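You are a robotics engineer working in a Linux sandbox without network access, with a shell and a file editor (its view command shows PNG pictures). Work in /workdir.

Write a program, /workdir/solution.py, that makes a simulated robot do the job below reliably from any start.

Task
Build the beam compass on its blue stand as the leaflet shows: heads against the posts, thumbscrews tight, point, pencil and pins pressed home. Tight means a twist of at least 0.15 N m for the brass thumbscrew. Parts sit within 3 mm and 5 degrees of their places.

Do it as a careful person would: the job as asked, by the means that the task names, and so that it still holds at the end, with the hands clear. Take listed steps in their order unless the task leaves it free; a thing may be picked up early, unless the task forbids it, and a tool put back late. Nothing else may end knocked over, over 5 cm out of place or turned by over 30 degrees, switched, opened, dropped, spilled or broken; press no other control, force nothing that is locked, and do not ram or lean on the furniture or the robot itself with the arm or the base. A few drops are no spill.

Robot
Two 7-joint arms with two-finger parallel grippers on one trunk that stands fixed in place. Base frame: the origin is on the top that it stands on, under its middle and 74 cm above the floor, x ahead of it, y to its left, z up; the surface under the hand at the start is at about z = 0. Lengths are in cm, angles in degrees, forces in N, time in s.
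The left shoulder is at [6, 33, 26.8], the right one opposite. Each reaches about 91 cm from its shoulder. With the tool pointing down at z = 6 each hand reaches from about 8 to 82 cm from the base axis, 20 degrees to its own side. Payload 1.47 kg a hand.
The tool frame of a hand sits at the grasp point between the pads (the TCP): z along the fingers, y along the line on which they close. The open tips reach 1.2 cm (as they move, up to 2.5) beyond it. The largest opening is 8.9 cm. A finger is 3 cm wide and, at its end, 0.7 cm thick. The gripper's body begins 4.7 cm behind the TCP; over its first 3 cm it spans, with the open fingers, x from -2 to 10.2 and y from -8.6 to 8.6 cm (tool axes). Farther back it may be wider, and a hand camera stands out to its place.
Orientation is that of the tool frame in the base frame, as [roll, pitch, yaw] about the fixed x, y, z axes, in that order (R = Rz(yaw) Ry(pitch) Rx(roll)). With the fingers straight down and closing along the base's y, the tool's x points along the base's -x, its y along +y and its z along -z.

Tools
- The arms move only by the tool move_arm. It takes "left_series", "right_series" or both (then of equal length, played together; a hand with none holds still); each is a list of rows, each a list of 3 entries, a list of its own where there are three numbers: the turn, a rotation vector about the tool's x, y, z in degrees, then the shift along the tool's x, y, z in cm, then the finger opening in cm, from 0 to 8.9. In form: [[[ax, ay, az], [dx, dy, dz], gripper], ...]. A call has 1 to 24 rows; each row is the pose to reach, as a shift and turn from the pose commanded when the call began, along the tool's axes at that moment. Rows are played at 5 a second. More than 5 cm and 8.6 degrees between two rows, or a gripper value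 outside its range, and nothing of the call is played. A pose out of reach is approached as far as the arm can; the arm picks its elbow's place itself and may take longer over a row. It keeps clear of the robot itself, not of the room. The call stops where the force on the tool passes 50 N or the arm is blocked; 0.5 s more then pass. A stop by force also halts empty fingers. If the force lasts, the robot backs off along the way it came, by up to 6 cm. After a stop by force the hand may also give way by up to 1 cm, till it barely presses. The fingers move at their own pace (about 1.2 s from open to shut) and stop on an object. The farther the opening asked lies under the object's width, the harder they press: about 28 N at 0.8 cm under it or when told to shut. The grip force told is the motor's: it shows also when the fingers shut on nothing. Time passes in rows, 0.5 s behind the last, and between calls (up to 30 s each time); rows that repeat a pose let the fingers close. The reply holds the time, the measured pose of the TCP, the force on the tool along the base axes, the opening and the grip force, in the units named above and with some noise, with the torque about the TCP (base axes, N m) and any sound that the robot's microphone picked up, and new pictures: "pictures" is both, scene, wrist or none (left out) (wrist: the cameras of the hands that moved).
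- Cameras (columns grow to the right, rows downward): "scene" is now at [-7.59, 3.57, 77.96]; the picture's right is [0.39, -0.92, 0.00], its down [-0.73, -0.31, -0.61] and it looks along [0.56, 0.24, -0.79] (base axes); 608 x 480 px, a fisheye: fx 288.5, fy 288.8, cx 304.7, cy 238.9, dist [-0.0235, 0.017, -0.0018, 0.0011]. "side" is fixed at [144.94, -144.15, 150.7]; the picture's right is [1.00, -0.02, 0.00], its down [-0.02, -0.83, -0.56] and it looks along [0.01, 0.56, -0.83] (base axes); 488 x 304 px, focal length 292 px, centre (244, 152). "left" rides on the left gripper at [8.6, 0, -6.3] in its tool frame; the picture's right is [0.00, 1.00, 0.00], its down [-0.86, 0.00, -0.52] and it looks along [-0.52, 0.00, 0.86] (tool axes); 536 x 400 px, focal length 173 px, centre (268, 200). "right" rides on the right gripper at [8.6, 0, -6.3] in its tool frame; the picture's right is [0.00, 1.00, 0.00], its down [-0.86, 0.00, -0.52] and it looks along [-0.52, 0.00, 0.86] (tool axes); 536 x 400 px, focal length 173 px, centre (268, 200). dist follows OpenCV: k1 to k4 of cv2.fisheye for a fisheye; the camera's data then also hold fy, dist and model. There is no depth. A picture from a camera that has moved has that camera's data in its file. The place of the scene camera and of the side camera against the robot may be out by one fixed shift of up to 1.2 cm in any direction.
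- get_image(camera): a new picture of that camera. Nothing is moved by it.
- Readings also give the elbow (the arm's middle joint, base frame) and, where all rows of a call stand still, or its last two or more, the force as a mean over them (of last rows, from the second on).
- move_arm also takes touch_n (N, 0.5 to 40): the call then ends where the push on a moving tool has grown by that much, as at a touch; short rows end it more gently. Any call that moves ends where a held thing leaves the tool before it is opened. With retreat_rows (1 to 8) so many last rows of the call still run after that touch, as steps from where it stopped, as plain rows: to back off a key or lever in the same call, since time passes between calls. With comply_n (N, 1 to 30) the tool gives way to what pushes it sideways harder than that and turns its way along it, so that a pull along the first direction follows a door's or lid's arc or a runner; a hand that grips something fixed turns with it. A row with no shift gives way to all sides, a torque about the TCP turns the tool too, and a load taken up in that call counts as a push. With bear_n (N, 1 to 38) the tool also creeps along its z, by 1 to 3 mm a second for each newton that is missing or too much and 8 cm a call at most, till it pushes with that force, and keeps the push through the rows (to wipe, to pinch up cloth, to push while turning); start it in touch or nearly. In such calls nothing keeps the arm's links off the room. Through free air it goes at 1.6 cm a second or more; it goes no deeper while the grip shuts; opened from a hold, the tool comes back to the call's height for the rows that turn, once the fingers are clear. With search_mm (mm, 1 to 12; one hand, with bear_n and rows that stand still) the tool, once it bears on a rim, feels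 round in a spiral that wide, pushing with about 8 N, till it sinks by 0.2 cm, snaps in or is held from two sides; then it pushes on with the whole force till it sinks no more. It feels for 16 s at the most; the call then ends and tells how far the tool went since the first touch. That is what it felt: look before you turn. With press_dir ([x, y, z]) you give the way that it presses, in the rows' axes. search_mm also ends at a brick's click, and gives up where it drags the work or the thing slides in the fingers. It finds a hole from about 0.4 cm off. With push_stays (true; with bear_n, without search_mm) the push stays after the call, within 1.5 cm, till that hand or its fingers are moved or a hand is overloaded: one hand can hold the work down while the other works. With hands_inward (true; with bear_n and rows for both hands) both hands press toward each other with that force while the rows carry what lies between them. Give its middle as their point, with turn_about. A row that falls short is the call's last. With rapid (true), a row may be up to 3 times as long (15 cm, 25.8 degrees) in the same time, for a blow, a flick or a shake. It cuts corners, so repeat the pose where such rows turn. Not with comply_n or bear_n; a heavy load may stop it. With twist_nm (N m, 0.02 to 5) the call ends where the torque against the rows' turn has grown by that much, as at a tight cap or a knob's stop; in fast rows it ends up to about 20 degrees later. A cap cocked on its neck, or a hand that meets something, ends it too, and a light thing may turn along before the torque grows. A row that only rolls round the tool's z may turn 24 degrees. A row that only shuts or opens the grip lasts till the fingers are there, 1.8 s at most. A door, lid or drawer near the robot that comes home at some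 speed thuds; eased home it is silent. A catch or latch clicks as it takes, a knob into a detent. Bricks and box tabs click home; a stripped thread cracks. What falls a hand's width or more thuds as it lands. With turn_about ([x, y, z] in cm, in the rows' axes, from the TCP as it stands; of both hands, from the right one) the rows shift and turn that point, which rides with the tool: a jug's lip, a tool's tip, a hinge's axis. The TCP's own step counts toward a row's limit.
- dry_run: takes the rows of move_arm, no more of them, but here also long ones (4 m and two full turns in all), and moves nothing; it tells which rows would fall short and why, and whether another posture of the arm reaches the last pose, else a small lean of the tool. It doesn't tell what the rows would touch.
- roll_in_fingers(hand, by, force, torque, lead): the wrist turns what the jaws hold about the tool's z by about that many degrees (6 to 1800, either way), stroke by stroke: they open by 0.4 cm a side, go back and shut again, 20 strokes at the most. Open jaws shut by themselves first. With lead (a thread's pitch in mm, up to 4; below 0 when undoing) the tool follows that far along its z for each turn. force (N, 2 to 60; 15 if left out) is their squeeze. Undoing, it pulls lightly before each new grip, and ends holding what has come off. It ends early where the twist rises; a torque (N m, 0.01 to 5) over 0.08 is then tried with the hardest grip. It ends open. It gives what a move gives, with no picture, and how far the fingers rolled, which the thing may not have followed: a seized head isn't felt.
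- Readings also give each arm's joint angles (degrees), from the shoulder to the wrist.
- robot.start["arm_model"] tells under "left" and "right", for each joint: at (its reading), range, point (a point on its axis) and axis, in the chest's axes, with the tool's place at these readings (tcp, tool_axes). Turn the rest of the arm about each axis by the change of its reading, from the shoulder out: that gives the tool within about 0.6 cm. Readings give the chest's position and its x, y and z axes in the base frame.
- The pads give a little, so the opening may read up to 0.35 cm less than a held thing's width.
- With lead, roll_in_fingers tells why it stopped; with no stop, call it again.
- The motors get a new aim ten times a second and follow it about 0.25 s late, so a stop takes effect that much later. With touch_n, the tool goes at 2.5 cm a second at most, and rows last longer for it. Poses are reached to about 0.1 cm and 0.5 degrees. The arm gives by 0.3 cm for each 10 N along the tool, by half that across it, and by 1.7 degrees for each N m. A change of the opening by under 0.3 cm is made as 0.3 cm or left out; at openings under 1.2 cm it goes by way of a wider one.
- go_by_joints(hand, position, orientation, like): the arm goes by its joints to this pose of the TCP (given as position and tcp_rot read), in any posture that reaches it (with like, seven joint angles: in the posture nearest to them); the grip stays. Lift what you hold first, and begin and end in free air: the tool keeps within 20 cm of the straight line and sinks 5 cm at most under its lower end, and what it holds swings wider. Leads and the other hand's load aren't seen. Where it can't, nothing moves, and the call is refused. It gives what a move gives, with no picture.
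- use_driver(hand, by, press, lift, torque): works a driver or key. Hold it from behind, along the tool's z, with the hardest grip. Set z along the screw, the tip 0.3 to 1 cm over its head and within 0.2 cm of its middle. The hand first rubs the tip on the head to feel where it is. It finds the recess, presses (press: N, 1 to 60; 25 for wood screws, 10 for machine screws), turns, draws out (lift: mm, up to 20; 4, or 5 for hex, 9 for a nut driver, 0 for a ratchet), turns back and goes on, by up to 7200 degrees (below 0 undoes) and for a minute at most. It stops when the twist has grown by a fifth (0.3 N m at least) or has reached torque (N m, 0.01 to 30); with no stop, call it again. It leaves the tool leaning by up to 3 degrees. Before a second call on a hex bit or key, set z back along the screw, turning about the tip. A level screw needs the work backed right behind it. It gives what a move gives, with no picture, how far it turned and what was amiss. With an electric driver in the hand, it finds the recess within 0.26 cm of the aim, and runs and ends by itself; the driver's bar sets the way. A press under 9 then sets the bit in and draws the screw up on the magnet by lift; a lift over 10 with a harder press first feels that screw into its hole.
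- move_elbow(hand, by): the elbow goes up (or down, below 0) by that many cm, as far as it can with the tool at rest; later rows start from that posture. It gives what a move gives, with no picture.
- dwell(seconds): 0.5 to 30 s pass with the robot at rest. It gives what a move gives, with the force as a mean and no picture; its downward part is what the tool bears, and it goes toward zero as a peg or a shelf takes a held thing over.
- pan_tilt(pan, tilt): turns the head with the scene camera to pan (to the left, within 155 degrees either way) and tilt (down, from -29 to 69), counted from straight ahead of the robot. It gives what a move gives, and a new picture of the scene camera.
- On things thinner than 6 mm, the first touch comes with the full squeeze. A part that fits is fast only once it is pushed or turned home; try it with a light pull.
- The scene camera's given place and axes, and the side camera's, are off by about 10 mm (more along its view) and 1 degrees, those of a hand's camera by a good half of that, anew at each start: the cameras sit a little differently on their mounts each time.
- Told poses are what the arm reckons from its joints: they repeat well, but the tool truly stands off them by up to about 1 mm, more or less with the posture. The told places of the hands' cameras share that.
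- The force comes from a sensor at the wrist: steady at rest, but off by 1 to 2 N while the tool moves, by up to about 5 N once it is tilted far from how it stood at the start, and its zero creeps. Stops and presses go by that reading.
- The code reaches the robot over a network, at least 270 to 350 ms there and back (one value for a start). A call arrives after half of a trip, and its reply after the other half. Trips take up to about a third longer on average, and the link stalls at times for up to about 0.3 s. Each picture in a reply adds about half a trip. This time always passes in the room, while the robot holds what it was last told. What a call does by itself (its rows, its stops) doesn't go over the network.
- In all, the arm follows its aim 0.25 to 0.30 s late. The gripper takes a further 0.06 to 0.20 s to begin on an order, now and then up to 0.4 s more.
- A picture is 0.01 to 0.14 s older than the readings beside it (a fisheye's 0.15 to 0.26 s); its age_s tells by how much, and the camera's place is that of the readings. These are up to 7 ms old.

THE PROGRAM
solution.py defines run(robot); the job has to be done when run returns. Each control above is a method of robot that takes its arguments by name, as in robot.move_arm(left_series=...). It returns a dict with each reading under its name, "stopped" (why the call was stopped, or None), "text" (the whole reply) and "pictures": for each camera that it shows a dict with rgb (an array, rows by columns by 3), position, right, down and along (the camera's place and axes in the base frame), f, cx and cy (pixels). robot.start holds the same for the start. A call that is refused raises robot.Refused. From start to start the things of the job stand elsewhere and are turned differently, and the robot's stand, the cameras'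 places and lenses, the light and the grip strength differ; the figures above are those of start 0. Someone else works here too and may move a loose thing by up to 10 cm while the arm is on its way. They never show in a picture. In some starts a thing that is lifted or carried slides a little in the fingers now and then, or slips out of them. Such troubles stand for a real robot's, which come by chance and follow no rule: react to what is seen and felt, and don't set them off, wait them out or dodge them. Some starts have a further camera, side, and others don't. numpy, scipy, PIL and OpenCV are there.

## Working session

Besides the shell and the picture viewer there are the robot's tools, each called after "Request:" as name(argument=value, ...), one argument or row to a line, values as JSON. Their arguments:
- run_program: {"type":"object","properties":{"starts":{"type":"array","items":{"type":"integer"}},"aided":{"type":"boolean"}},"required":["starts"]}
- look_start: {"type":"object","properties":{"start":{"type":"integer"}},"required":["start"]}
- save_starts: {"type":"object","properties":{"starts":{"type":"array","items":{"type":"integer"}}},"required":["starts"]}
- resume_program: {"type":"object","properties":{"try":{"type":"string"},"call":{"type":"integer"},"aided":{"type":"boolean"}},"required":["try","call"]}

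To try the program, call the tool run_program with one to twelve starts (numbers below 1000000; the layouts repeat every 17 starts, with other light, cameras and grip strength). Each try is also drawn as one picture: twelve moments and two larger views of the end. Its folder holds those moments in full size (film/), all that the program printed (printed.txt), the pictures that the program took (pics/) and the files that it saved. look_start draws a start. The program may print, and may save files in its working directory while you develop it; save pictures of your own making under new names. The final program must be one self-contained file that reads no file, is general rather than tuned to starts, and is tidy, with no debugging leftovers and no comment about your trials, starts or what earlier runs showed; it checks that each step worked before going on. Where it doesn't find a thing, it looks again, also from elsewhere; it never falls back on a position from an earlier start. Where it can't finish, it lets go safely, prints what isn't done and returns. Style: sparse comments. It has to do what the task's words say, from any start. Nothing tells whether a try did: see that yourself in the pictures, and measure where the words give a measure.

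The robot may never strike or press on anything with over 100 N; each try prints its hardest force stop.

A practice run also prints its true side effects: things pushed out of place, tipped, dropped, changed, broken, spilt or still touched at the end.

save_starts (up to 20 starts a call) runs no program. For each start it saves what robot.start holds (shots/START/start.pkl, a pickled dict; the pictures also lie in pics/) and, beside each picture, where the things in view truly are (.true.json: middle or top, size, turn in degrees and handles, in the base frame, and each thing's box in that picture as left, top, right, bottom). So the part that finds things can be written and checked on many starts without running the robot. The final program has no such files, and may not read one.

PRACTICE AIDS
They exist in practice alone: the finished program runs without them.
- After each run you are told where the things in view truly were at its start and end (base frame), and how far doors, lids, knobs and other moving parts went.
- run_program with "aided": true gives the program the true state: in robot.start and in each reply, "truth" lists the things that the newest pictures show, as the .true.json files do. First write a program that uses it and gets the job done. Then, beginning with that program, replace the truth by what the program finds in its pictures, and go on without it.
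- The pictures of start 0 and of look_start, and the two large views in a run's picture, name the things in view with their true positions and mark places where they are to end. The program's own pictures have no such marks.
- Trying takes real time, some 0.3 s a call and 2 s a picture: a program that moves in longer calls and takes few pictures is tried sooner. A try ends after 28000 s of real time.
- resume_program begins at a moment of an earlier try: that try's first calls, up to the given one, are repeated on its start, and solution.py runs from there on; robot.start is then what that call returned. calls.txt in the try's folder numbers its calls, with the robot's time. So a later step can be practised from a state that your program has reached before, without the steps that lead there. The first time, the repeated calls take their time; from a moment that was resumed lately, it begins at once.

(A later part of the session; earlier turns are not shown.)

```bash
cd /workdir && cat src/a_geom.py src/b_arm.py
```

```text
"""Builds the beam compass: beam, heads, thumbscrews, point and pencil, pins.

Lengths are in cm and angles in degrees. A pose is a 4x4 matrix in the base frame.
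"""
import contextlib
import itertools
import math

import cv2
import numpy as np
from scipy.sparse.csgraph import dijkstra
from scipy.spatial.transform import Rotation

X, Y, Z = np.eye(3)


class Trouble(Exception):
    """A step did not work out; it may be tried again."""


# ---------------------------------------------------------------- poses

def shift(x=0., y=0., z=0.):
    pose = np.eye(4)
    pose[:3, 3] = x, y, z
    return pose


def turn(vector):
    pose = np.eye(4)
    pose[:3, :3] = cv2.Rodrigues(np.radians(np.asarray(vector, float)))[0]
    return pose


def about(point, vector):
    return shift(*point) @ turn(vector) @ shift(*-point)


def down(yaw, tilt=0., roll=0.):
    """Fingers down, camera toward yaw; tilt raises the camera's side."""
    return turn(Z * yaw) @ turn(X * 180) @ turn(Y * tilt) @ turn(X * roll)


def upright(pose):
    """The pose set level on the table."""
    return shift(*pose[:2, 3]) @ turn(Z * azimuth(pose[:3, 0]))


def inverse(pose):
    return np.linalg.inv(pose)


def place(pose, points):
    return np.asarray(points, float) @ pose[:3, :3].T + pose[:3, 3]


def step_to(start, goal):
    """Turn and shift from start to goal, along the axes of start."""
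    step = inverse(start) @ goal
    return Rotation.from_matrix(step[:3, :3]).as_rotvec(degrees=True), step[:3, 3]


def line(start, goal, cm, degrees):
    spin, move = step_to(start, goal)
    count = max(1, math.ceil(norm(move) / cm), math.ceil(norm(spin) / degrees))
    return [start @ shift(*move * k / count) @ turn(spin * k / count) for k in range(1, count + 1)]


def euler(pose):
    yaw = azimuth(pose[:3, 0])
    rest = turn(Z * -yaw) @ pose
    return [math.degrees(math.atan2(-rest[1, 2], rest[1, 1])), math.degrees(math.atan2(-rest[2, 0], rest[0, 0])), yaw]


def norm(vectors):
    return np.linalg.norm(vectors, axis=-1)


def unit(vectors):
    return vectors / np.maximum(norm(vectors), 1e-9)[..., None]


def azimuth(vector):
    return math.degrees(math.atan2(vector[1], vector[0]))


def angle(a, b):
    return math.degrees(math.acos(np.clip(unit(a) @ unit(b), -1, 1)))


def wrap(degrees):
    return (degrees + 180) % 360 - 180


def block(pose, low, high, round=False):
    """An obstacle, square or round about its z: the pose of its middle and its half sizes."""
    low, high = np.array(low, float), np.array(high, float)
    return pose @ shift(*(low + high) / 2), np.abs(high - low)[int(round):] / 2


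def clearance(balls, blocks):
    """Least gap between balls (..., n, 4: middle and radius) and blocks."""
    least = np.full(balls.shape[:-2], 20.)
    for pose, half in blocks:
        local = np.abs((balls[..., :3] - pose[:3, 3]) @ pose[:3, :3])
        out = (local if len(half) == 3 else np.stack([norm(local[..., :2]), local[..., 2]], -1)) - half
        gap = norm(np.maximum(out, 0)) + np.minimum(out.max(-1), 0) - balls[..., 3]
        least = np.minimum(least, gap.min(-1))
    return least


def carry(poses, balls):
    """Balls (n, 4) of a frame, at each of its poses (..., 4, 4)."""
    middles = balls[:, :3] @ np.swapaxes(poses[..., :3, :3], -1, -2) + poses[..., None, :3, 3]
    return np.concatenate([middles, np.broadcast_to(balls[:, 3:], middles.shape[:-1] + (1,))], -1)


# ---------------------------------------------------------------- arms

OPEN = 8.9
GIVE = np.array([.015, .015, .03])
# Balls (ahead, inward, up, radius) round links 1 to 6, from the shoulder, with all joints at zero.
LINKS = [[(0, 6.5, 0, 6.2), (4.9, 10.9, 0, 1.7), (-4.9, 10.9, 0, 1.7)],
         [(0, 6.2, 5, 6.4), (0, 6.5, 10, 6.4), (0, 0, 11, 6), (0, 0, 16, 5.5), (0, 0, 21, 5.5)],
         [(3, 2, 26, 5.7), (5.2, 1.5, 29.3, 5.7)],
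         [(5.2, -7.2, 29.3, 5.3), (1.3, -7.2, 32.7, 5.2), (-2.5, -6.5, 36, 5.3), (-2.5, 0, 37, 5.2), (-2.5, 0, 43, 5), (-2.5, 0, 49, 5)],
         [(-2.5, -2, 54, 5.5), (-2.5, -4.8, 59, 5.2), (-2.5, -4.8, 63.6, 5.2)],
         [(-2.5, 2, 63.6, 5.2), (-10.1, 0, 61.5, 5.2), (-10.1, 0, 65.5, 5), (-10.1, 0, 70, 4.5)]]
PALM = [(0, 2.5, -7.3, 3.2), (0, -2.5, -7.3, 3.2), (0, 1.5, -12, 4.3), (0, -1.5, -12, 4.3), (0, 0, -16, 4.8),
        (3, 2.8, -6.8, 2.2), (3, -2.8, -6.8, 2.2), (-3.8, 0, -10, 2.7), (9, 0, -7.4, 3), (6, 0, -10.5, 1.6)]


def tip(opening):
    """How far the fingertips reach beyond the TCP."""
    return math.sqrt(5.5 ** 2 - (opening / 2 - .9) ** 2) - 2.95


def hand_balls(opening):
    half, end = opening / 2, tip(opening)
    outline = [(.3, .3, .35), (.3, 1.1, .35), (.6, 2.2, .65), (.7, 3.4, .8), (1.4, 4.8, 1), (2.4, 6.3, 1.2), (3.4, 7.6, 1.4)]
    fingers = [(x * (1.6 - r), y * (half + out), end - back, r)
               for out, back, r in outline for y in (-1, 1) for x in ((-1, -.5, 0, .5, 1) if r < .5 else (-1, 0, 1))]
    return np.array(fingers + PALM)


class Chain:
    """Kinematics of one arm, for many postures at once."""

    def __init__(self, model, chest):
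        self.low, self.high = np.array(model['range'], float).T
        self.low[5] = 0  # the wrist always bends the same way
        self.points, self.axes = np.array(model['point']) + chest, unit(np.array(model['axis'], float))
        self.tool = shift(*np.array(model['tcp']) + chest)
        self.tool[:3, :3] = Rotation.from_matrix(np.array(model['tool_axes']).T).as_matrix()
        self.twists = np.zeros((7, 4, 4))
        self.twists[:, :3, :3] = np.cross(np.eye(3), self.axes[:, None])
        self.twists[:, :3, 3] = np.cross(self.points, self.axes)
        self.zero = np.array(model['at'], float)
        upright = self.links(np.zeros(7))
        shoulder = place(upright[0], self.points[1])
        mirror = np.array([1, -np.sign(shoulder[1]), 1, 1])
        self.balls = [carry(inverse(link) @ shift(*shoulder), np.array(balls) * mirror)
                      for link, balls in zip(upright, LINKS)]

    def links(self, joints):
        angles = np.radians(joints - self.zero)[..., None, None]
        frames = np.eye(4) + np.sin(angles) * self.twists + (1 - np.cos(angles)) * (self.twists @ self.twists)
        for k in range(1, 7):
            frames[..., k, :, :] = frames[..., k - 1, :, :] @ frames[..., k, :, :]
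        return frames

    def pose(self, joints):
        return self.links(joints)[..., 6, :, :] @ self.tool

    def body(self, joints):
        frames = self.links(joints)
        return np.concatenate([carry(frames[..., k, :, :], balls) for k, balls in enumerate(self.balls)], -2)

    def solve(self, pose, joints, rounds):
        """Least joint motion toward the pose; also tells which postures got there."""
        joints = joints.copy()
        for _ in range(rounds):
            frames = self.links(joints)
            tool = frames[:, 6] @ self.tool
            axes = np.einsum('nkij,kj->nki', frames[..., :3, :3], self.axes)
            points = np.einsum('nkij,kj->nki', frames[..., :3, :3], self.points) + frames[..., :3, 3]
            spin = np.cross(tool[:, :3, :3], pose[:3, :3], axisa=1, axisb=0).sum(1) / 2
            error = np.hstack([pose[:3, 3] - tool[:, :3, 3], 20 * spin])
            jacobian = np.concatenate([np.cross(axes, tool[:, None, :3, 3] - points), 20 * axes], -1)
            square = np.swapaxes(jacobian, 1, 2) @ jacobian + .3 * np.eye(6)
            change = np.degrees(jacobian @ np.linalg.solve(square, error[..., None]))[..., 0]
            joints += change / np.maximum(1, np.abs(change).max(1) / 25)[:, None]
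        return joints, np.abs(self.pose(joints) - pose).max((1, 2)) < .02

    def postures(self, pose, near):
        seeds = [[j1, j2, j3, 115, j5, j6, j7]
                 for j1, j2, j3 in ((20, 0, 0), (45, -5, -25), (70, -20, -50), (95, -35, -70), (120, -45, -80),
                                    (145, -45, -100), (60, 30, -45), (85, 30, -75))
                 for j5, j6 in ((0, 70), (90, 80), (-90, 80), (0, 130)) for j7 in (-120, 0, 120)]
        joints, good = self.solve(pose, np.array(seeds + [near], float), 30)
        joints = wrap(joints[good])
        joints = joints[(self.margin(joints) > 3) & (joints[:, 0] > 15)]
        return joints[np.unique(np.round(joints / 12), axis=0, return_index=True)[1]]

    def margin(self, joints):
        return np.minimum(joints - self.low, self.high - joints).min(-1)


class Arm:
    def __init__(self, robot, side, world):
        self.robot, self.side, self.world = robot, side, world
        self.sign = 1 if side == 'left' else -1
        self.home = shift(40, 38 * self.sign, 28) @ down(0)
        self.chain = Chain(robot.start['arm_model'][side], np.array(robot.start['chest position']))
        self.load, self.other, self.snapped = np.zeros((0, 4)), None, False
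        self.chance = np.random.default_rng(0)
        self.read(robot.start)
        self.opening = OPEN

    def read(self, reply):
        self.reply = reply
        self.pose = shift(*reply[self.side + '_position'])
        self.pose[:3, :3] = Rotation.from_euler('xyz', reply[self.side + '_tcp_rot'], degrees=True).as_matrix()
        self.joints = np.array(reply[self.side + '_joint angles'], float)
        self.force = np.array(reply[self.side + '_contact_force'], float)
        self.width, self.aim = reply[self.side + '_width'], self.pose
        self.snapped |= 'snap' in str(reply.get('heard'))
        return reply

    def play(self, poses, **options):
        """Rows count from the commanded pose, so that is tracked beside the measured one."""
        rows = [[*(part.tolist() for part in step_to(self.aim, pose)), self.opening] for pose in poses]
        stopped = self.read(self.robot.move_arm(**{self.side + '_series': rows}, **options))['stopped']
        spin, move = step_to(poses[-1], self.pose)
        trust = 1 if stopped or 'bear_n' in options or 'comply_n' in options or norm(move) > .2 or norm(spin) > 1 else .3
        self.aim = poses[-1] @ shift(*move * trust) @ turn(spin * trust)
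        return stopped

    def move(self, goal, cm=3., hold=1, **options):
        """Straight to the goal; tells why it stopped early, if it did."""
        while True:
            poses = line(self.aim, goal, cm, 7.5) + [goal] * hold
            stopped = self.play(poses[:24], **options)
            if stopped or len(poses) <= 24:
                return stopped

    def go(self, goal, cm=3.):
        stopped = self.move(goal, cm)
        if stopped:
            raise Trouble(f'the {self.side} hand was stopped: {stopped}')

    def settle(self, goal, cm=2.):
        for _ in range(3):
            self.go(goal, cm)
            spin, move = step_to(self.pose, goal)
            if norm(move) < .07 and norm(spin) < .35:
                return
        if norm(move) > .3 or norm(spin) > 2:
            raise Trouble(f'the {self.side} hand falls short of its aim')

    def grip(self, opening):
        rows = 2 + math.ceil(abs(opening - self.width) * .7)
        self.opening = float(opening)
        self.play([self.aim] * rows)

    def touch(self, at, above=1.):
        """Lowers the fingertips till they meet something; tells how far above the pose they end."""
        self.settle(shift(z=above) @ at)
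        self.move(shift(z=-.7) @ at, cm=.12, touch_n=3)
        return (self.pose - at)[2, 3]

    def bear(self, newtons, poses, way=-Z, **options):
        stopped = self.play(poses, bear_n=newtons, press_dir=(way @ self.aim[:3, :3]).tolist(), **options)
        if not stopped:
            self.aim = self.aim @ shift(*-(self.force @ self.aim[:3, :3]) * GIVE)
        return stopped

    def balls(self, poses):
        return carry(poses, np.vstack([hand_balls(self.opening), self.load]))

    def obstacles(self):
        other, half = self.other, self.other.opening / 2 + 1
        balls = np.vstack([other.chain.body(other.joints), other.balls(other.pose)])
        return (self.world.blocks() + [block(other.pose, (-1.6, -half, -6), (1.6, half, 2.6))]
                + [(shift(*ball[:3]), np.full(3, ball[3])) for ball in balls if ball[3] > 1.05])

    def strain(self, joints, blocks):
        """Cost of postures: near a joint's limit, folded up, or close to something."""
        room = clearance(self.chain.body(joints), blocks)
        margin, elbow = self.chain.margin(joints), joints[..., 3]
        return (np.maximum(0, 25 - margin) ** 2 / 8 + np.maximum(0, elbow - 145) / 2 + 4 * np.maximum(0, elbow - 164) ** 2
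                + 8 * np.maximum(0, 4 - room) ** 2 + 1000 * ((room < 0) | (margin < 4)))

    def follow(self, joints, poses, blocks):
        """The worst cost on the way of straight moves through the poses, for each posture at the first."""
        track, lost = [joints], np.zeros(len(joints), bool)
        for start, goal in zip(poses, poses[1:]):
            for pose in line(start, goal, 4, 12):
                joints, good = self.chain.solve(pose, joints, 4)
                track.append(joints)
                lost |= ~good
        return self.strain(np.array(track), blocks).max(0) + 1000 * lost

    def options(self, poses, blocks):
        """Postures at the first pose from which the others can be reached, best first."""
        joints = self.chain.postures(poses[0], self.joints)
        if not len(joints):
            return joints, np.zeros(0)
        cost = self.follow(joints, poses, blocks) + (np.abs(joints[:, 0] - 80) + np.abs(joints[:, 2] + 55)) / 15
        order = np.argsort(cost)
        return joints[order], cost[order]

    def effort(self, *poses):
        return min(self.options(poses, self.obstacles())[1], default=1000.)

    def risk(self, track, blocks):
        """Cost of a run of postures for what it passes closely; near its ends, no more room is asked than they have."""
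        poses = self.chain.pose(track)
        gone = np.cumsum(norm(np.diff(poses[:, :3, 3], axis=0, prepend=poses[:1, :3, 3])))
        limbs = self.chain.body(track)[:, len(LINKS[0]) + 1:]  # the shoulder has no choice of way
        rooms = np.array([clearance(limbs, blocks), clearance(self.balls(poses), blocks)])
        due = np.minimum(rooms[:, :1] + gone / 10, rooms[:, -1:] + (gone[-1] - gone) / 10)
        hit = rooms[0].min() < min(.5, due[0].min() - .5) or (rooms[1] < np.minimum(1.2, due[1] - .3)).any()
        return 4 * ((np.minimum(3, due) - rooms).max(1).clip(0) ** 2).sum() + 1000 * hit

    def route(self, goals, costs, blocks, detours=0):
        """Postures that lead clear of everything to the best of the goals; random detours are the last resort."""
        ends = np.vstack([self.joints, goals])
        raised = [self.chain.solve(shift(z=rise) @ self.chain.pose(joints), joints[None], 6)[0][0]
                  for joints in ends for rise in (6, 15)]
        stops = np.array(raised + [(80, -15, -65, j4, -15, 65, j7) for j4 in (105, 130) for j7 in (-120, 0, 120)])
        stops = np.vstack([stops, self.chance.normal(np.linspace(self.joints, goals[0], detours), 30)])
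        room = np.minimum(clearance(self.chain.body(stops), blocks), clearance(self.balls(self.chain.pose(stops)), blocks))
        nodes = np.vstack([ends, stops[(room > 2) & (self.chain.margin(stops) > 4)]])
        spans = np.abs(nodes[:, None] - nodes).max(-1)
        lengths, checked = 2 + spans / 15, set()
        while True:
            totals, before = dijkstra(lengths, indices=0, return_predecessors=True)
            way = [1 + np.argmin(totals[1:len(ends)] + costs)]
            if totals[way[0]] >= 1000:
                if detours:
                    raise Trouble(f'the {self.side} arm finds no free way')
                return self.route(goals[:2], costs[:2], blocks, 60)
            while way[0]:
                way.insert(0, before[way[0]])
            fresh = set(zip(way, way[1:])) - checked
            if not fresh:
                return nodes[way[1:]]
            for a, b in fresh:
                lengths[a, b] += self.risk(np.linspace(nodes[a], nodes[b], 3 + int(spans[a, b] / 3)), blocks)
            checked |= fresh

    def swing(self, posture, pose=None, splits=5):
        """By the joints, in steps so short that the robot takes the direct way."""
        path = self.chain.pose(np.linspace(self.joints, posture, 21))
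        places, pose = path[:, :3, 3], path[-1] if pose is None else pose
        if (norm(places - np.linspace(places[0], places[-1], 21)).max() < 13
                and places[[0, -1], 2].min() - places[:, 2].min() < 3):
            with contextlib.suppress(self.robot.Refused):
                self.read(self.robot.go_by_joints(hand=self.side, position=pose[:3, 3].tolist(), orientation=euler(pose),
                                                  like=posture.tolist()))
                if self.reply['stopped']:
                    raise Trouble(f'the {self.side} arm was stopped: {self.reply["stopped"]}')
                if norm(self.chain.body(self.joints) - self.chain.body(posture)).max() > 10:
                    raise Trouble(f'the {self.side} arm has taken another posture')
                self.aim = pose
                return
        if np.abs(posture - self.joints).max() < 20:
            return self.go(pose)
        if not splits:
            raise Trouble(f'the {self.side} arm does not get into its posture')
        self.swing((self.joints + posture) / 2, None, splits - 1)
        self.swing(posture, pose, splits - 1)

    def reach(self, *poses):
        """Through free air to the first pose, in a posture that suits the moves to the others."""
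        blocks = self.obstacles()
        goals, costs = self.options(poses, blocks)
        if not len(goals) or costs[0] >= 1000:
            raise Trouble(f'the {self.side} arm does not reach there')
        straight = np.array([self.pose] + line(self.pose, poses[0], 1.5, 6))
        room = clearance(self.balls(straight), blocks)
        if (len(straight) < 9 and self.joints[0] > 30 and room.min() > min(1.5, room[[0, -1]].min() - .1)
                and self.follow(self.joints[None], (self.pose,) + poses, blocks)[0] < costs[0] + 2):
            return self.go(poses[0])
        count = min(8, (costs < costs[0] + 40).sum())
        *stops, goal = self.route(goals[:count], costs[:count], blocks)
        for posture in stops:
            self.swing(posture)
        self.swing(goal, poses[0])

    def park(self):
        if np.abs(self.pose - self.home).max() > .5:
            self.reach(self.home)
```

```bash
cd /workdir && cat src/c_sight.py src/d_things.py
```

```text
# ---------------------------------------------------------------- shapes

def circle(radius, z, x=0., y=0.):
    angles = np.arange(24) * math.pi / 12
    return np.column_stack([x + radius * np.cos(angles), y + radius * np.sin(angles), np.full(24, z)])


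def rod(colour, radius, low, high, foot=None):
    return colour, circle(foot or radius, low), circle(radius, high)


def box(colour, low, high):
    corners = [(low[0], low[1]), (high[0], low[1]), (high[0], high[1]), (low[0], high[1])]
    return colour, *(np.array([(x, y, z) for x, y in corners], float) for z in (low[2], high[2]))


def facing(rim):
    return unit(np.cross(rim[1] - rim[0], rim[2] - rim[1]))


def behind(planes, eye, points, grow):
    slope = (points - eye) @ planes[:, :3].T + 1e-9
    crossing = (planes[:, 3] + grow - planes[:, :3] @ eye) / slope
    return np.where(slope < 0, crossing, 0).max(1) < np.where(slope > 0, crossing, 1).min(1).clip(None, 1)


class Shape:
    """Convex solids (colour, lower rim, upper rim) and flat marks (colour, rim), with points along their edges."""

    def __init__(self, solids, marks=(), step=.2):
        edges, self.planes = [], []
        for colour, lower, upper in solids:
            middle = (lower + upper).mean(0) / 2
            faces = np.vstack([unit(np.cross(np.roll(lower, -1, 0) - lower, upper - lower)), facing(lower), facing(upper)])
            anchors = np.vstack([lower, lower[0], upper[0]])
            faces *= np.sign(((anchors - middle) * faces).sum(1))[:, None]
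            self.planes.append(np.column_stack([faces, (faces * anchors).sum(1)]))
            for k in range(len(lower)):
                before = (k - 1) % len(lower)
                edges += [(lower[before], lower[k], faces[before], faces[-2], middle, colour),
                          (upper[before], upper[k], faces[before], faces[-1], middle, colour),
                          (lower[k], upper[k], faces[before], faces[k], middle, colour)]
        for colour, rim in marks:
            edges += [(rim[k - 1], rim[k], facing(rim), -facing(rim), rim.mean(0), colour) for k in range(len(rim))]
        counts = np.array([math.ceil(norm(edge[1] - edge[0]) / step) for edge in edges])
        start, end, self.face, self.back, self.middle, self.colour = (np.repeat(column, counts, 0) for column in zip(*edges))
        self.span = (end - start) / np.repeat(counts, counts)[:, None]
        self.points = start + self.span * np.concatenate([np.arange(count) + .5 for count in counts])[:, None]
        fold = (self.face * self.back).sum(1)
        self.sharp, self.weight = np.abs(fold) < .7, np.where(fold < -.99, 3, 1)
        self.hulls = [np.vstack(solid[1:]) for solid in solids]
        self.corners = np.vstack(self.hulls)
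        self.centre = (self.corners.min(0) + self.corners.max(0)) / 2
        self.open = ~self.inside(self.points + unit(self.face + self.back) * .03, .005)

    def blocks(self, pose):
        return [block(pose, hull.min(0), hull.max(0), len(hull) > 8) for hull in self.hulls]

    def balls(self):
        balls = []
        for hull in self.hulls:
            half = np.ptp(hull, axis=0) / 2
            axis = np.eye(3)[half.argmax()] * half
            radius = norm(half - axis)
            balls += [(*hull.mean(0) + axis * share, radius) for share in np.linspace(-.8, .8, int(half.max() / radius) + 2)]
        return np.array(balls)

    def inside(self, points, depth):
        return np.any([(points @ planes[:, :3].T < planes[:, 3] - depth).all(1) for planes in self.planes], 0)

    def outline(self, eye):
        """Indices of the points seen from the eye, and which of them border a solid or a mark."""
        face, back = (((eye - self.points) * normals).sum(1) > 0 for normals in (self.face, self.back))
        seen = np.flatnonzero(self.open & ((face != back) | (face & self.sharp)))
        for planes in self.planes:
            seen = seen[~behind(planes, eye, self.points[seen], -.02)]
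        return seen, (face != back)[seen]


def fingers(width):
    half, end = max(width, 0) / 2, tip(np.clip(width, 0, OPEN))
    rims = [box('', (-1.55, half + near, end - back), (1.55, half + far, 0))[1]
            for near, far, back in ((0, .75, 0), (0, 1.9, 3.9), (.6, 3.2, 5), (2.5, 6, 8.5))]
    return Shape([('', a * (1, side, 1), b * (1, side, 1)) for a, b in zip(rims, rims[1:]) for side in (-1, 1)], step=9)


# ---------------------------------------------------------------- pictures

def ramp(values, none, full):
    return np.clip((values - none) / (full - none), 0, 1)


def sample(image, pixels):
    pixels = pixels.astype(np.float32)
    return cv2.remap(image, pixels[..., 0], pixels[..., 1], cv2.INTER_LINEAR, borderMode=cv2.BORDER_REPLICATE)


# How well a pixel suits a material, from its redness, blueness and lightness against the board's.
COLOURS = {
    'blue': lambda r, b, l: ramp(b - r - np.minimum(l, 0) / 4, .25, .55),
    'wood': lambda r, b, l: ramp(b - r, .45, .1),
    'paper': lambda r, b, l: ramp(b - r, 0, .2),
    'pale': lambda r, b, l: ramp(l, -1.2, .6) * ramp(b - r, .6, .35) * 2.5,
    'red': lambda r, b, l: ramp(r + b / 2, .15, .3),
    'dark': lambda r, b, l: ramp(r + .7 * b - .04 * l, .05, .13) * ramp(r + b / 2, .33, .23) * ramp(r, -.05, .05) * ramp(l, -.1, -.4),
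    'brass': lambda r, b, l: ramp(b + r, -.06, -.3),
    'black': lambda r, b, l: ramp(b - r - l / 3, 0, .6) * ramp(b - r, .55, .4) * ramp(l, -.1, -.5),
    'pencil': lambda r, b, l: ramp(r + b, .08, .3) * ramp(b, .1, .35),
    'steel': lambda r, b, l: ramp(b - r, 0, .25) * ramp(b - r, .6, .45),
    'hole': lambda r, b, l: ramp(l, .5, -3) * 4,
}


class Shot:
    """A picture of a hand's camera, with the things that may block its view."""

    def __init__(self, arm, picture, screens=()):
        self.arm, self.hand, self.f = arm, arm.pose, picture['f']
        self.middle = np.array([picture['cx'], picture['cy']]) - .5
        self.rgb = cv2.GaussianBlur(picture['rgb'].astype(np.float32), (0, 0), .6)
        self.maps, self.screens = {}, []
        for shape, pose in [(fingers(arm.width), self.hand), *screens]:
            for planes, hull in list(zip(shape.planes, shape.hulls))[shape is BOARD:]:
                pixels = self.pixels(place(pose, hull))
                self.screens.append((shape, inverse(pose), planes, pixels.min(0) - 15, pixels.max(0) + 15))
        red, green, blue = cv2.split(cv2.GaussianBlur(np.log(picture['rgb'].astype(np.float32) + 6), (0, 0), .8))
        tint = np.dstack([red - green, blue - green, green])
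        board = np.mgrid[30:59:2, -36:37:2, 1:2].reshape(3, -1).T
        board = board[self.sees(board)]
        if len(board) > 40:
            seen = sample(tint, self.pixels(board)[None])[0]
            warm = seen[seen[:, 0] - seen[:, 1] > np.percentile(seen[:, 0] - seen[:, 1], 75) - .15]
            arm.board = np.append(np.median(warm[:, :2], 0), np.percentile(warm[:, 2], 65))
        self.tint = cv2.split(tint - arm.board.astype(np.float32))

    @property
    def camera(self):
        return self.hand @ self.arm.camera

    def map(self, colour):
        if colour not in self.maps:
            self.maps[colour] = COLOURS[colour](*self.tint).astype(np.float32)
        return self.maps[colour]

    def pixels(self, points):
        local = place(inverse(self.camera), points)
        return local[..., :2] / np.maximum(local[..., 2:], .01) * self.f + self.middle

    def sees(self, points, but=None):
        pixels, eye = self.pixels(points), self.camera[:3, 3]
        seen = ((pixels > 4) & (pixels < (self.rgb.shape[1] - 5, self.middle[1] + .72 * self.f))).all(1)
        least, most = pixels[seen].min(0, initial=1e9), pixels[seen].max(0, initial=-1e9)
        for shape, back, planes, low, high in self.screens:
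            if shape is not but and low[0] < most[0] and low[1] < most[1] and high[0] > least[0] and high[1] > least[1]:
                seen[seen] = ~behind(planes, place(back, eye), place(back, points[seen]), .1)
        return seen

    def share(self, shape, pose):
        return self.sees(place(pose, shape.points[::7]), shape).mean()

    def streaks(self, shape, colour, length, breadth, z, count):
        """The clearest patches of this colour and size at height z on the table: (clearness, place, direction)."""
        cell = .25
        grid = np.stack(np.meshgrid(np.arange(20, 64, cell), np.arange(-62, 62, cell), [z], indexing='ij'), -1)[:, :, 0]
        seen = self.sees(grid[2::4, 2::4].reshape(-1, 3), shape).reshape(len(grid) // 4, -1).repeat(4, 0).repeat(4, 1)
        plan = sample(self.map(colour), np.clip(self.pixels(grid), -1, 1e3))
        disc = cv2.getStructuringElement(cv2.MORPH_ELLIPSE, (int(breadth / cell) * 2 + 1,) * 2)
        plan = ramp(cv2.morphologyEx(plan, cv2.MORPH_TOPHAT, disc), .05, .3 if colour == 'pale' else .7) * seen
        radius = int(length / cell / 2) + 10
        offsets = np.mgrid[-radius:radius + 1, -radius:radius + 1].transpose(1, 2, 0) * cell
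        best, heading = np.zeros(plan.shape), np.zeros(plan.shape)
        for yaw in np.linspace(0, 180, int(2 * length + 2), endpoint=False):
            along, across = np.abs(offsets @ turn(Z * yaw)[:2, :2]).transpose(2, 0, 1)
            body = ramp(along, length / 2 + cell, length / 2) * np.exp(-4.5 * (across / breadth) ** 2)
            beyond = np.maximum(along - length / 2, across - breadth / 2)
            rim = ((beyond > .5) & (beyond < 1.5)) * (1 + 2 * (across < breadth / 2))
            response = cv2.filter2D(plan, -1, body / body.sum() - 1.5 * rim / rim.sum())
            heading[response > best], best = yaw, np.maximum(best, response)
        peaks = (best == cv2.dilate(best, np.ones((13, 13)))) & (best > .1)
        return sorted(zip(best[peaks], grid[peaks], heading[peaks]), key=lambda streak: -streak[0])[:count]

    def edges(self, shape, pose, reach):
        """For each edge point in view: its place, the pixels it moves per cm, the offset, clearness and length of its match."""
        camera = self.camera
        seen, border = shape.outline(place(inverse(pose), camera[:3, 3]))
        free = self.sees(place(pose, shape.points[seen]), shape)
        seen, border = seen[free], border[free]
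        if not len(seen):
            return np.zeros((0, 3)), np.zeros((0, 3)), *np.zeros((3, 0))
        points = place(pose, shape.points[seen])
        pixels = self.pixels(points)
        along = self.pixels(points + shape.span[seen] @ pose[:3, :3].T * .01) - pixels
        out = unit(along[:, ::-1] * (1, -1) * 1e3)
        out *= np.sign(((pixels - self.pixels(place(pose, shape.middle[seen]))) * out).sum(1))[:, None]
        offsets = np.arange(-round(4 * reach) - 5, round(4 * reach) + 5.5) / 2
        grid = pixels[:, None] + offsets[:, None] * out[:, None]
        side = out[:, None, ::-1] * (.7, -.7)
        rgb = (sample(self.rgb, grid + side) + sample(self.rgb, grid - side)) / 2
        slope = norm(rgb[:, 4:-2] - rgb[:, 2:-4])
        contrast = slope / (norm(rgb[:, 6:] + rgb[:, :-6]) / 2 + 30)
        clear = contrast / (contrast + .04) * np.where(border, 1, .4)[:, None]
        for colour in set(shape.colour[seen][border]):
            rows = border & (shape.colour[seen] == colour)
            suits = sample(self.map(colour), grid[rows])
            clear[rows] *= .25 + .75 * ramp(suits[:, :-6] - suits[:, 6:], 0, .4)
        before, peak, after = slope[:, :-2], slope[:, 1:-1], slope[:, 2:]
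        where = offsets[4:-4] + (after - before) / np.maximum(2 * peak - before - after, 1e-3) / 4
        clear = clear[:, 1:-1] * (peak >= before) * (peak > after)
        best = np.arange(len(seen)), (clear * np.exp(-.5 * (where / reach) ** 2)).argmax(1)
        depth = (points - camera[:3, 3]) @ camera[:3, 2]
        rate = np.column_stack([out * self.f, -((pixels - self.middle) * out).sum(1)]) / depth[:, None] @ camera[:3, :3].T
        length = norm(along) * np.where(border, 100, 40) * shape.weight[seen]
        return points, rate, np.where(clear[best] > 0, where[best], 0), clear[best], length


def support(shape, pose, shots):
    """Length of the edges in view that lie on edges of the pictures, and of all in view."""
    offset, clear, length = np.hstack([shot.edges(shape, pose, 1)[2:] for shot in shots])
    return (clear * np.exp(-.5 * (offset / .8) ** 2)) @ length, length.sum()


def match(shape, pose, shots):
    matched, total = support(shape, pose, shots)
    return matched / (total + 10)


def likeliest(shape, poses, shots):
    return sorted(poses, key=lambda pose: np.dot(support(shape, pose, shots), (-1, .25)))


def fit(shape, pose, shots, doubt, reaches=(4, 3, 2, 1.5, 1, 1), axes=np.eye(4), camera=None):
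    """Moves the pose onto the pictures' edges. doubt: how far it may be off along and about the axes (cm, degrees).

    With camera (doubts of the same kind) the camera's seat on the hand is corrected as well.
    """
    frame = shift(*place(pose, shape.centre) - axes[:3, 3]) @ axes
    arm, seat, start = shots[0].arm, shots[0].arm.camera, inverse(frame) @ pose
    stiffness = np.diag(1 / np.array([*doubt, *(camera or ())], float) ** 2)
    change = np.zeros(len(stiffness))
    for reach in reaches:
        rows = []
        for shot in shots:
            points, rate, offset, clear, length = shot.edges(shape, pose, reach)
            frames = [(frame @ shift(*change[:3]), rate)] + [(shot.camera, -rate)] * bool(camera)
            rows.append(np.column_stack([part @ about[:3, :3] for about, push in frames
                                         for part in (push, np.radians(np.cross(points - about[:3, 3], push)))]
                                        + [offset, clear * length]))
        rows = np.vstack(rows)
        slopes, offset, step = rows[:, :-2], rows[:, -2], np.zeros(len(change))
        for _ in range(4):
            weighted = slopes.T * rows[:, -1] / (1 + ((offset - slopes @ step) / (.45 * reach)) ** 2) ** 2 / reach ** 2
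            step = np.linalg.solve(weighted @ slopes + stiffness, weighted @ offset - stiffness @ change)
        change += step
        pose = frame @ shift(*change[:3]) @ turn(change[3:6]) @ start
        if camera:
            arm.camera = seat @ shift(*change[6:9]) @ turn(change[9:])
    return pose


# ---------------------------------------------------------------- the things

def pair(colour, low, high):
    return [box(colour, np.multiply(low, (1, side, 1)), np.multiply(high, (1, side, 1))) for side in (-1, 1)]


def window(half, y, low, high):
    return np.array([(-half, y, low), (half, y, low), (half, y, high), (-half, y, high)])


def head_shape(colour, bore):
    return Shape([box(colour, (-1.39, -1.49, 0), (3.89, 1.49, 3.6))],
                 [('brass', circle(.56, 3.6)), ('hole', circle(.28, 3.6)), ('hole', circle(bore, 3.6, 2.8)), ('hole', circle(bore, 0, 2.8)),
                  *(('hole', window(.65, side * 1.49, .75, 2.65)) for side in (-1, 1))], .25)


# The stand's frame lies on the table under the key, with y along the beam; the board's frame is alike.
STAND = Shape([box('blue', (-4, -15, 1.3), (5, 15, 2.63)), box('wood', (-.49, -.86, 2.63), (.49, .86, 6.92)),
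               *pair('wood', (-1.49, 5.5, 2.63), (1.49, 8.95, 6.64)), *pair('wood', (.63, 5.5, 6.64), (1.49, 8.95, 8.01)),
               *pair('wood', (-1.49, 5.5, 6.64), (-.63, 8.95, 8.01)), *pair('wood', (-1.4, 8.95, 2.63), (2.1, 12.6, 5.63)),
               *pair('wood', (3.51, 8.95, 2.63), (4.38, 12.6, 5.6))], step=.4)
LEVELS = (.9, 2.65, 5.63, 9.5)
HOLDERS = [(-.5, 31, 2.5), (9.5, 31, 1.9), (9.5, 23, 4.3)]
BOARD = Shape([box('pale', (-10.5, -42, 0), (21.5, 42, .9)), *pair('pale', (13.5, 9.7, .9), (16.5, 10.3, 1.8)),
               *(solid for x, y, z in HOLDERS for solid in pair('pale', (x - .88, y - .88, .9), (x + .88, y + .88, z)))], step=.8)
LEAFLET, EASEL = (Shape([box('paper', (-depth, -21, 0), (0, 21, 29.7))], step=1) for depth in (.3, 15))
BEAM = Shape([box('pale', (-.6, -15.85, 0), (.6, 15.85, 1.8)),
              *(('pale', window(.6, side * 15.85, 0, 1.8), window(.34, side * 16.2, .25, 1.55)) for side in (-1, 1))],
             [mark for side in (-1, 1) for mark in (('hole', circle(.24, 1.8, 0, side * 14.8)),
                                                    ('hole', place(turn(Z * 90), window(1, side * .6, 0, .4))))], .4)
RED_HEAD, DARK_HEAD = head_shape('red', .39), head_shape('dark', .29)
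SCREW = Shape([rod('brass', .27, .04, 2.05), rod('brass', .44, 2.05, 3.15), rod('brass', 1.2, 3.15, 4.17)])
PIN = Shape([rod('black', .25, 0, .87), rod('black', .58, .87, 2), rod('black', .4, 2, 2.18, .58)])
POINT = Shape([rod('steel', .26, 0, .8, .04), rod('steel', .26, .8, 6.25), rod('steel', .58, 6.25, 7.82),
               rod('steel', .45, 7.82, 7.95, .58)])
PENCIL = Shape([rod('wood', .35, 0, 1, .04), rod('pencil', .35, 1, 6.2), rod('brass', .59, 6.2, 6.9), rod('pencil', .54, 6.9, 7.77),
                rod('pencil', .4, 7.77, 7.93, .54)])


class Part:
    """patch: colour, length, breadth and middle of what shows from above.

    scores: the least match that counts as a sighting, and that confirms a known pose.
    ups: what may point up at rest, the handiest first.
    pinches: middle, closing line and width of each way to hold it, and how far past that middle the fingertips may end.
    """

    def __init__(self, name, side, shape, patch, scores, ups, pinches, holder=None):
        self.name, self.side, self.shape, self.ups, self.pinches, self.holder = name, side, shape, ups, pinches, holder
        (self.colour, self.length, self.breadth, self.spot), (self.least, self.sure) = patch, scores
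        self.sign, self.round, self.twin = 1 if side == 'left' else -1, len(shape.hulls[0]) > 8, shape in (SCREW, PIN)
        self.pose, self.grip, self.mounted, self.shows, self.tries = None, None, False, False, 0

    @property
    def place(self):
        return place(self.pose, self.spot)

    @property
    def faint(self):
        return self.sure * .85 ** self.tries

    def resting(self, up, yaw, point, floor):
        pose = turn(Z * yaw) @ turn(unit(np.cross(up, Z) + 1e-6 * Y) * angle(up, Z))
        return shift(*point[:2] - place(pose, self.spot)[:2], floor - place(pose, self.shape.corners)[:, 2].min()) @ pose

    def refine(self, pose, shots, reaches=(3, 2, 1.5, 1, 1)):
        if self.shape is BEAM:
            return fit(BEAM, pose, shots, (1, 2, 1, 3, .1, 3), reaches, pose)
        return fit(self.shape, pose, shots, (1.5, 1.5, .3, 2, 2, 20), reaches)

    def grips(self, mounting):
        """For each way to turn the hand to the part: the width, the tool's poses in the part's frame and their costs."""
        own = self.shape.blocks(np.eye(4))
        for middle, axis, width, (most, least) in self.pinches[:1] if mounting else self.pinches:
            places = [(x, back) for x in (0, .45, -.45, .9, -.9) + (1.25, -1.25) * (not mounting)
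                      for back in (0, .15, .3, .5, .9, 1.3) if most - back >= least]
            for lean, y in itertools.product(range(0, 360, 15), [axis] if self.round else [axis, -axis]):
                z = place(turn(axis * lean), X if axis is Z else -Z)
                hand = shift(*middle)
                hand[:3, :3] = np.column_stack([np.cross(y, z), y, z])
                if not mounting or (hand[2, 0] > .99 and self.round) or lean == 0:
                    poses = np.array([hand @ shift(x, 0, most - back - tip(width)) for x, back in places])
                    costs = [3 * abs(x) + 15 * back / (most - least + .2) + 4 * (hand[1, 0] * self.sign > .5) for x, back in places]
                    yield width, poses, costs + 1000 * (clearance(carry(poses, hand_balls(width)), own) < -.15)


class Rod(Part):
    """A part that goes into a hole of its base: the hole's mouth, how deep it is set, with what push, and how deep it ends."""

    def belongs(self, base, mouth, entry, push, home):
        self.base, self.mouth, self.entry, self.push, self.home = base, shift(*mouth), entry, push, home
        return self

    @property
    def hole(self):
        return self.base.pose @ self.mouth


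def lying(slope):
    return X * math.cos(math.radians(slope)) + Z * math.sin(math.radians(slope))


def make_parts():
    beam = Part('the beam', 'left', BEAM, ('pale', 32, 1.2, (0, 0, .9)), (.38, .25), [Z, X, -X, -Z],
                [((0, 0, .9), X, 1.2, (.6, .2)), ((0, 0, .9), Z, 1.8, (.3, .2))])
    heads, screws, tips, pins = [], [], [], []
    for side, sign, colour, shape, name, insert, shade, scores in (
            ('right', -1, 'dark', DARK_HEAD, 'point', POINT, 'steel', (.42, .11)),
            ('left', 1, 'red', RED_HEAD, 'pencil', PENCIL, 'pencil', (.3, .2))):
        heads.append(Part(f'the {colour} head', side, shape, (colour, 5, 3.5, (1.25, 0, 1.8)), (.5, .35), [Z, Y, -Y, X, -X, -Z],
                          [((1.25, .4 * sign, 1.8), X, 5.3, (1.35, 0)), ((1.25, 0, 1.8), Y, 3, (1.2, -.2))]))
        screws.append(Rod(f'the {side} thumbscrew', side, SCREW, ('brass', 2.5, 2.4, (0, 0, 3.5)), (.38, .24), [lying(16), -Z],
                          [((0, 0, 3.65), Y, 2.4, (.95, .4)), ((0, 0, 3.65), Z, 1, (-.55, -.75)), ((0, 0, 1), Y, .54, (.7, .3))],
                          HOLDERS[0])
                      .belongs(heads[-1], (0, 0, 3.6), .6, 5, 1))
        tips.append(Rod(f'the {name}', side, insert, (shade, 7, .85, (0, 0, 4.5)), scores, [lying(5)],
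                        [((0, 0, 7.1), Y, 1.2, (.6, .2))], HOLDERS[2]).belongs(heads[-1], (2.8, 0, 3.6), 6.05, 2, 6.2))
        pins.append(Rod(f'the {side} pin', side, PIN, ('black', 1.8, 1.2, (0, 0, 1.3)), (.47, .18), [X, -Z],
                        [((0, 0, 1.5), Y, 1.2, (.44, .2)), ((0, 0, 1.2), Z, 2.2, (.44, .2))], HOLDERS[1])
                    .belongs(beam, (0, 14.8 * sign, 1.8), .5, 14, .87))
    return [beam, *heads, *screws, *tips, *pins]


class World:
    """What is known of the table, the board, the stand, the leaflet and the parts."""

    def __init__(self):
        self.board = self.stand = self.leaflet = None
        self.parts = make_parts()

    def things(self, but=()):
        things = [(BOARD, self.board), (STAND, self.stand), (LEAFLET, self.leaflet)]
        things += [(part.shape, part.pose) for part in self.parts if part.grip is None and part not in but]
        return [(shape, pose) for shape, pose in things if pose is not None]

    def blocks(self, but=(), floors=True):
        base = np.eye(4)
        wall = 63 if self.board is None else self.board[1, 3] + 68.5
        blocks = [block(base, (-50, -99, -9), (64, 99, 0)), block(base, (-50, wall, 0), (99, 199, 99)),
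                  block(base, (-50, -99, 0), (-21, 99, 99)), block(base, (-6, -5, 0), (4, 5, 99))]
        if self.leaflet is None:
            blocks += [block(shift(27, 0, .9) @ turn(Y * -30), (-.5, -27, 0), (0, 27, 30)), block(base, (25, -50, 0), (61, 50, 9))]
        blocks += [part for shape, pose in self.things(but) for part in shape.blocks(pose)]
        return [(pose, half) for pose, half in blocks if floors or pose[2, 3] > .8]

    def move_stand(self, pose):
        for part in self.parts:
            if part.mounted:
                part.pose = pose @ inverse(self.stand) @ part.pose
        self.stand = pose

    def floor(self, points):
        top = 0.
        for shape, pose, level in ((BOARD, self.board, .9), (STAND, self.stand, 2.65)):
            local, hull = place(inverse(pose), points)[..., :2], shape.hulls[0][:, :2]
            top = np.where(((local > hull.min(0)) & (local < hull.max(0))).all(-1), level, top)
        return top

    def holder(self, part):
        x, y, _ = part.holder
        return self.board @ shift(x, y if part.side == 'left' else -y, .9)

    def score(self, part, pose, shots):
        """How well the pictures show the part lying loose at this pose."""
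        if part.holder and norm(pose[:3, 3] - self.holder(part)[:3, 3]) < .8 and pose[2, 2] > .99:
            return match(part.shape, pose, shots) * (2 if part.shape is POINT else 1)
        points = place(self.grounded(part, pose), part.shape.points[::3])
        solids = [(shape, at) for shape, at in self.things([part]) if shape is not part.shape] + [(EASEL, self.leaflet)]
        sunk = np.any([shape.inside(place(inverse(at), points), .2) for shape, at in solids], 0)
        share = max(shot.share(part.shape, pose) for shot in shots)
        height = points[:, 2].min() - self.floor(points).min()
        odds = .95 if part.shape is BEAM and pose[2, 2] < -.7 else 1
        return odds * match(part.shape, pose, shots) * ramp(share, -.2, .7) * ramp(sunk.mean(), .2, 0) * ramp(height, -.9, -.4)

    def grounded(self, part, pose):
        """The pose set down on the floor under it, if it nearly is."""
        points = place(pose, part.shape.points)
        height = (points[:, 2] - self.floor(points)).min()
        return shift(z=-height) @ pose if -.6 < height < .4 else pose

    def guesses(self, part, shots, levels):
        """Groups of poses that the part may have, a group for each place where it seems to be."""
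        groups, places = [[self.holder(part)]] if part.holder else [], []
        long, rise = part.shape is BEAM, min(1.8, part.breadth * .6) if part.shape is not BEAM else 1.8
        for shot, level in itertools.product(shots, levels):
            eye = shot.camera[:3, 3]
            for _, point, yaw in shot.streaks(part.shape, part.colour, part.length, part.breadth, level + rise,
                                              6 if part.colour in ('black', 'steel') else 2):
                if all(norm(point - known) > 1.2 for known in places):
                    places.append(point)
                    floors = level + np.array([0, .45, .9]) if long else [self.floor(point) if level < 1 else level]
                    yaws = [yaw + 90] if long else [yaw, yaw + 180] if part.length > 6 else range(0, 360, 45)
                    groups.append([part.resting(up, yaw, point + (eye - point) * (floor - level) / (eye - point)[2], floor)
                                   for floor in floors for up in part.ups
                                   for yaw in ([0] if part.round and abs(up[2]) > .9 else yaws)])
        return groups

    def sightings(self, part, shots, levels=(.9,), known=()):
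        """Poses at which the pictures show the part, with their scores, best first."""
        found = []
        for group in self.guesses(part, shots, levels) + [[pose] for pose in known]:
            point = place(group[0], part.spot)
            if part.twin and (point[1] - self.board[1, 3]) * part.sign < -8:
                continue
            views = sorted(shots, key=lambda shot: norm(shot.camera[:3, 3] - point) / (.1 + shot.share(part.shape, group[0])))[:2]
            rough = likeliest(part.shape, [part.refine(pose, views, (8, 5, 3, 2)) for pose in group], views)
            if part.shape is BEAM:
                slid = likeliest(BEAM, [rough[0] @ shift(y=y) for y in np.arange(-10, 10, .4)], views)[0]
                rough = likeliest(BEAM, [pose @ shift(y=place(inverse(pose), slid[:3, 3])[1]) for pose in rough], views)
            pose = likeliest(part.shape, [part.refine(pose, views) for pose in rough[:4]], views)[0]
            askew = fit(part.shape, pose, views, (1, 1, 1, 12, 12, 12), (6, 5, 4, 3, 2, 1.5, 1, 1))
            level, leaning = self.score(part, pose, views), .9 * self.score(part, askew, views)
            found.append((leaning, askew) if leaning > 1.12 * level else (level, pose))
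        return sorted(found, key=lambda sighting: -sighting[0])
```

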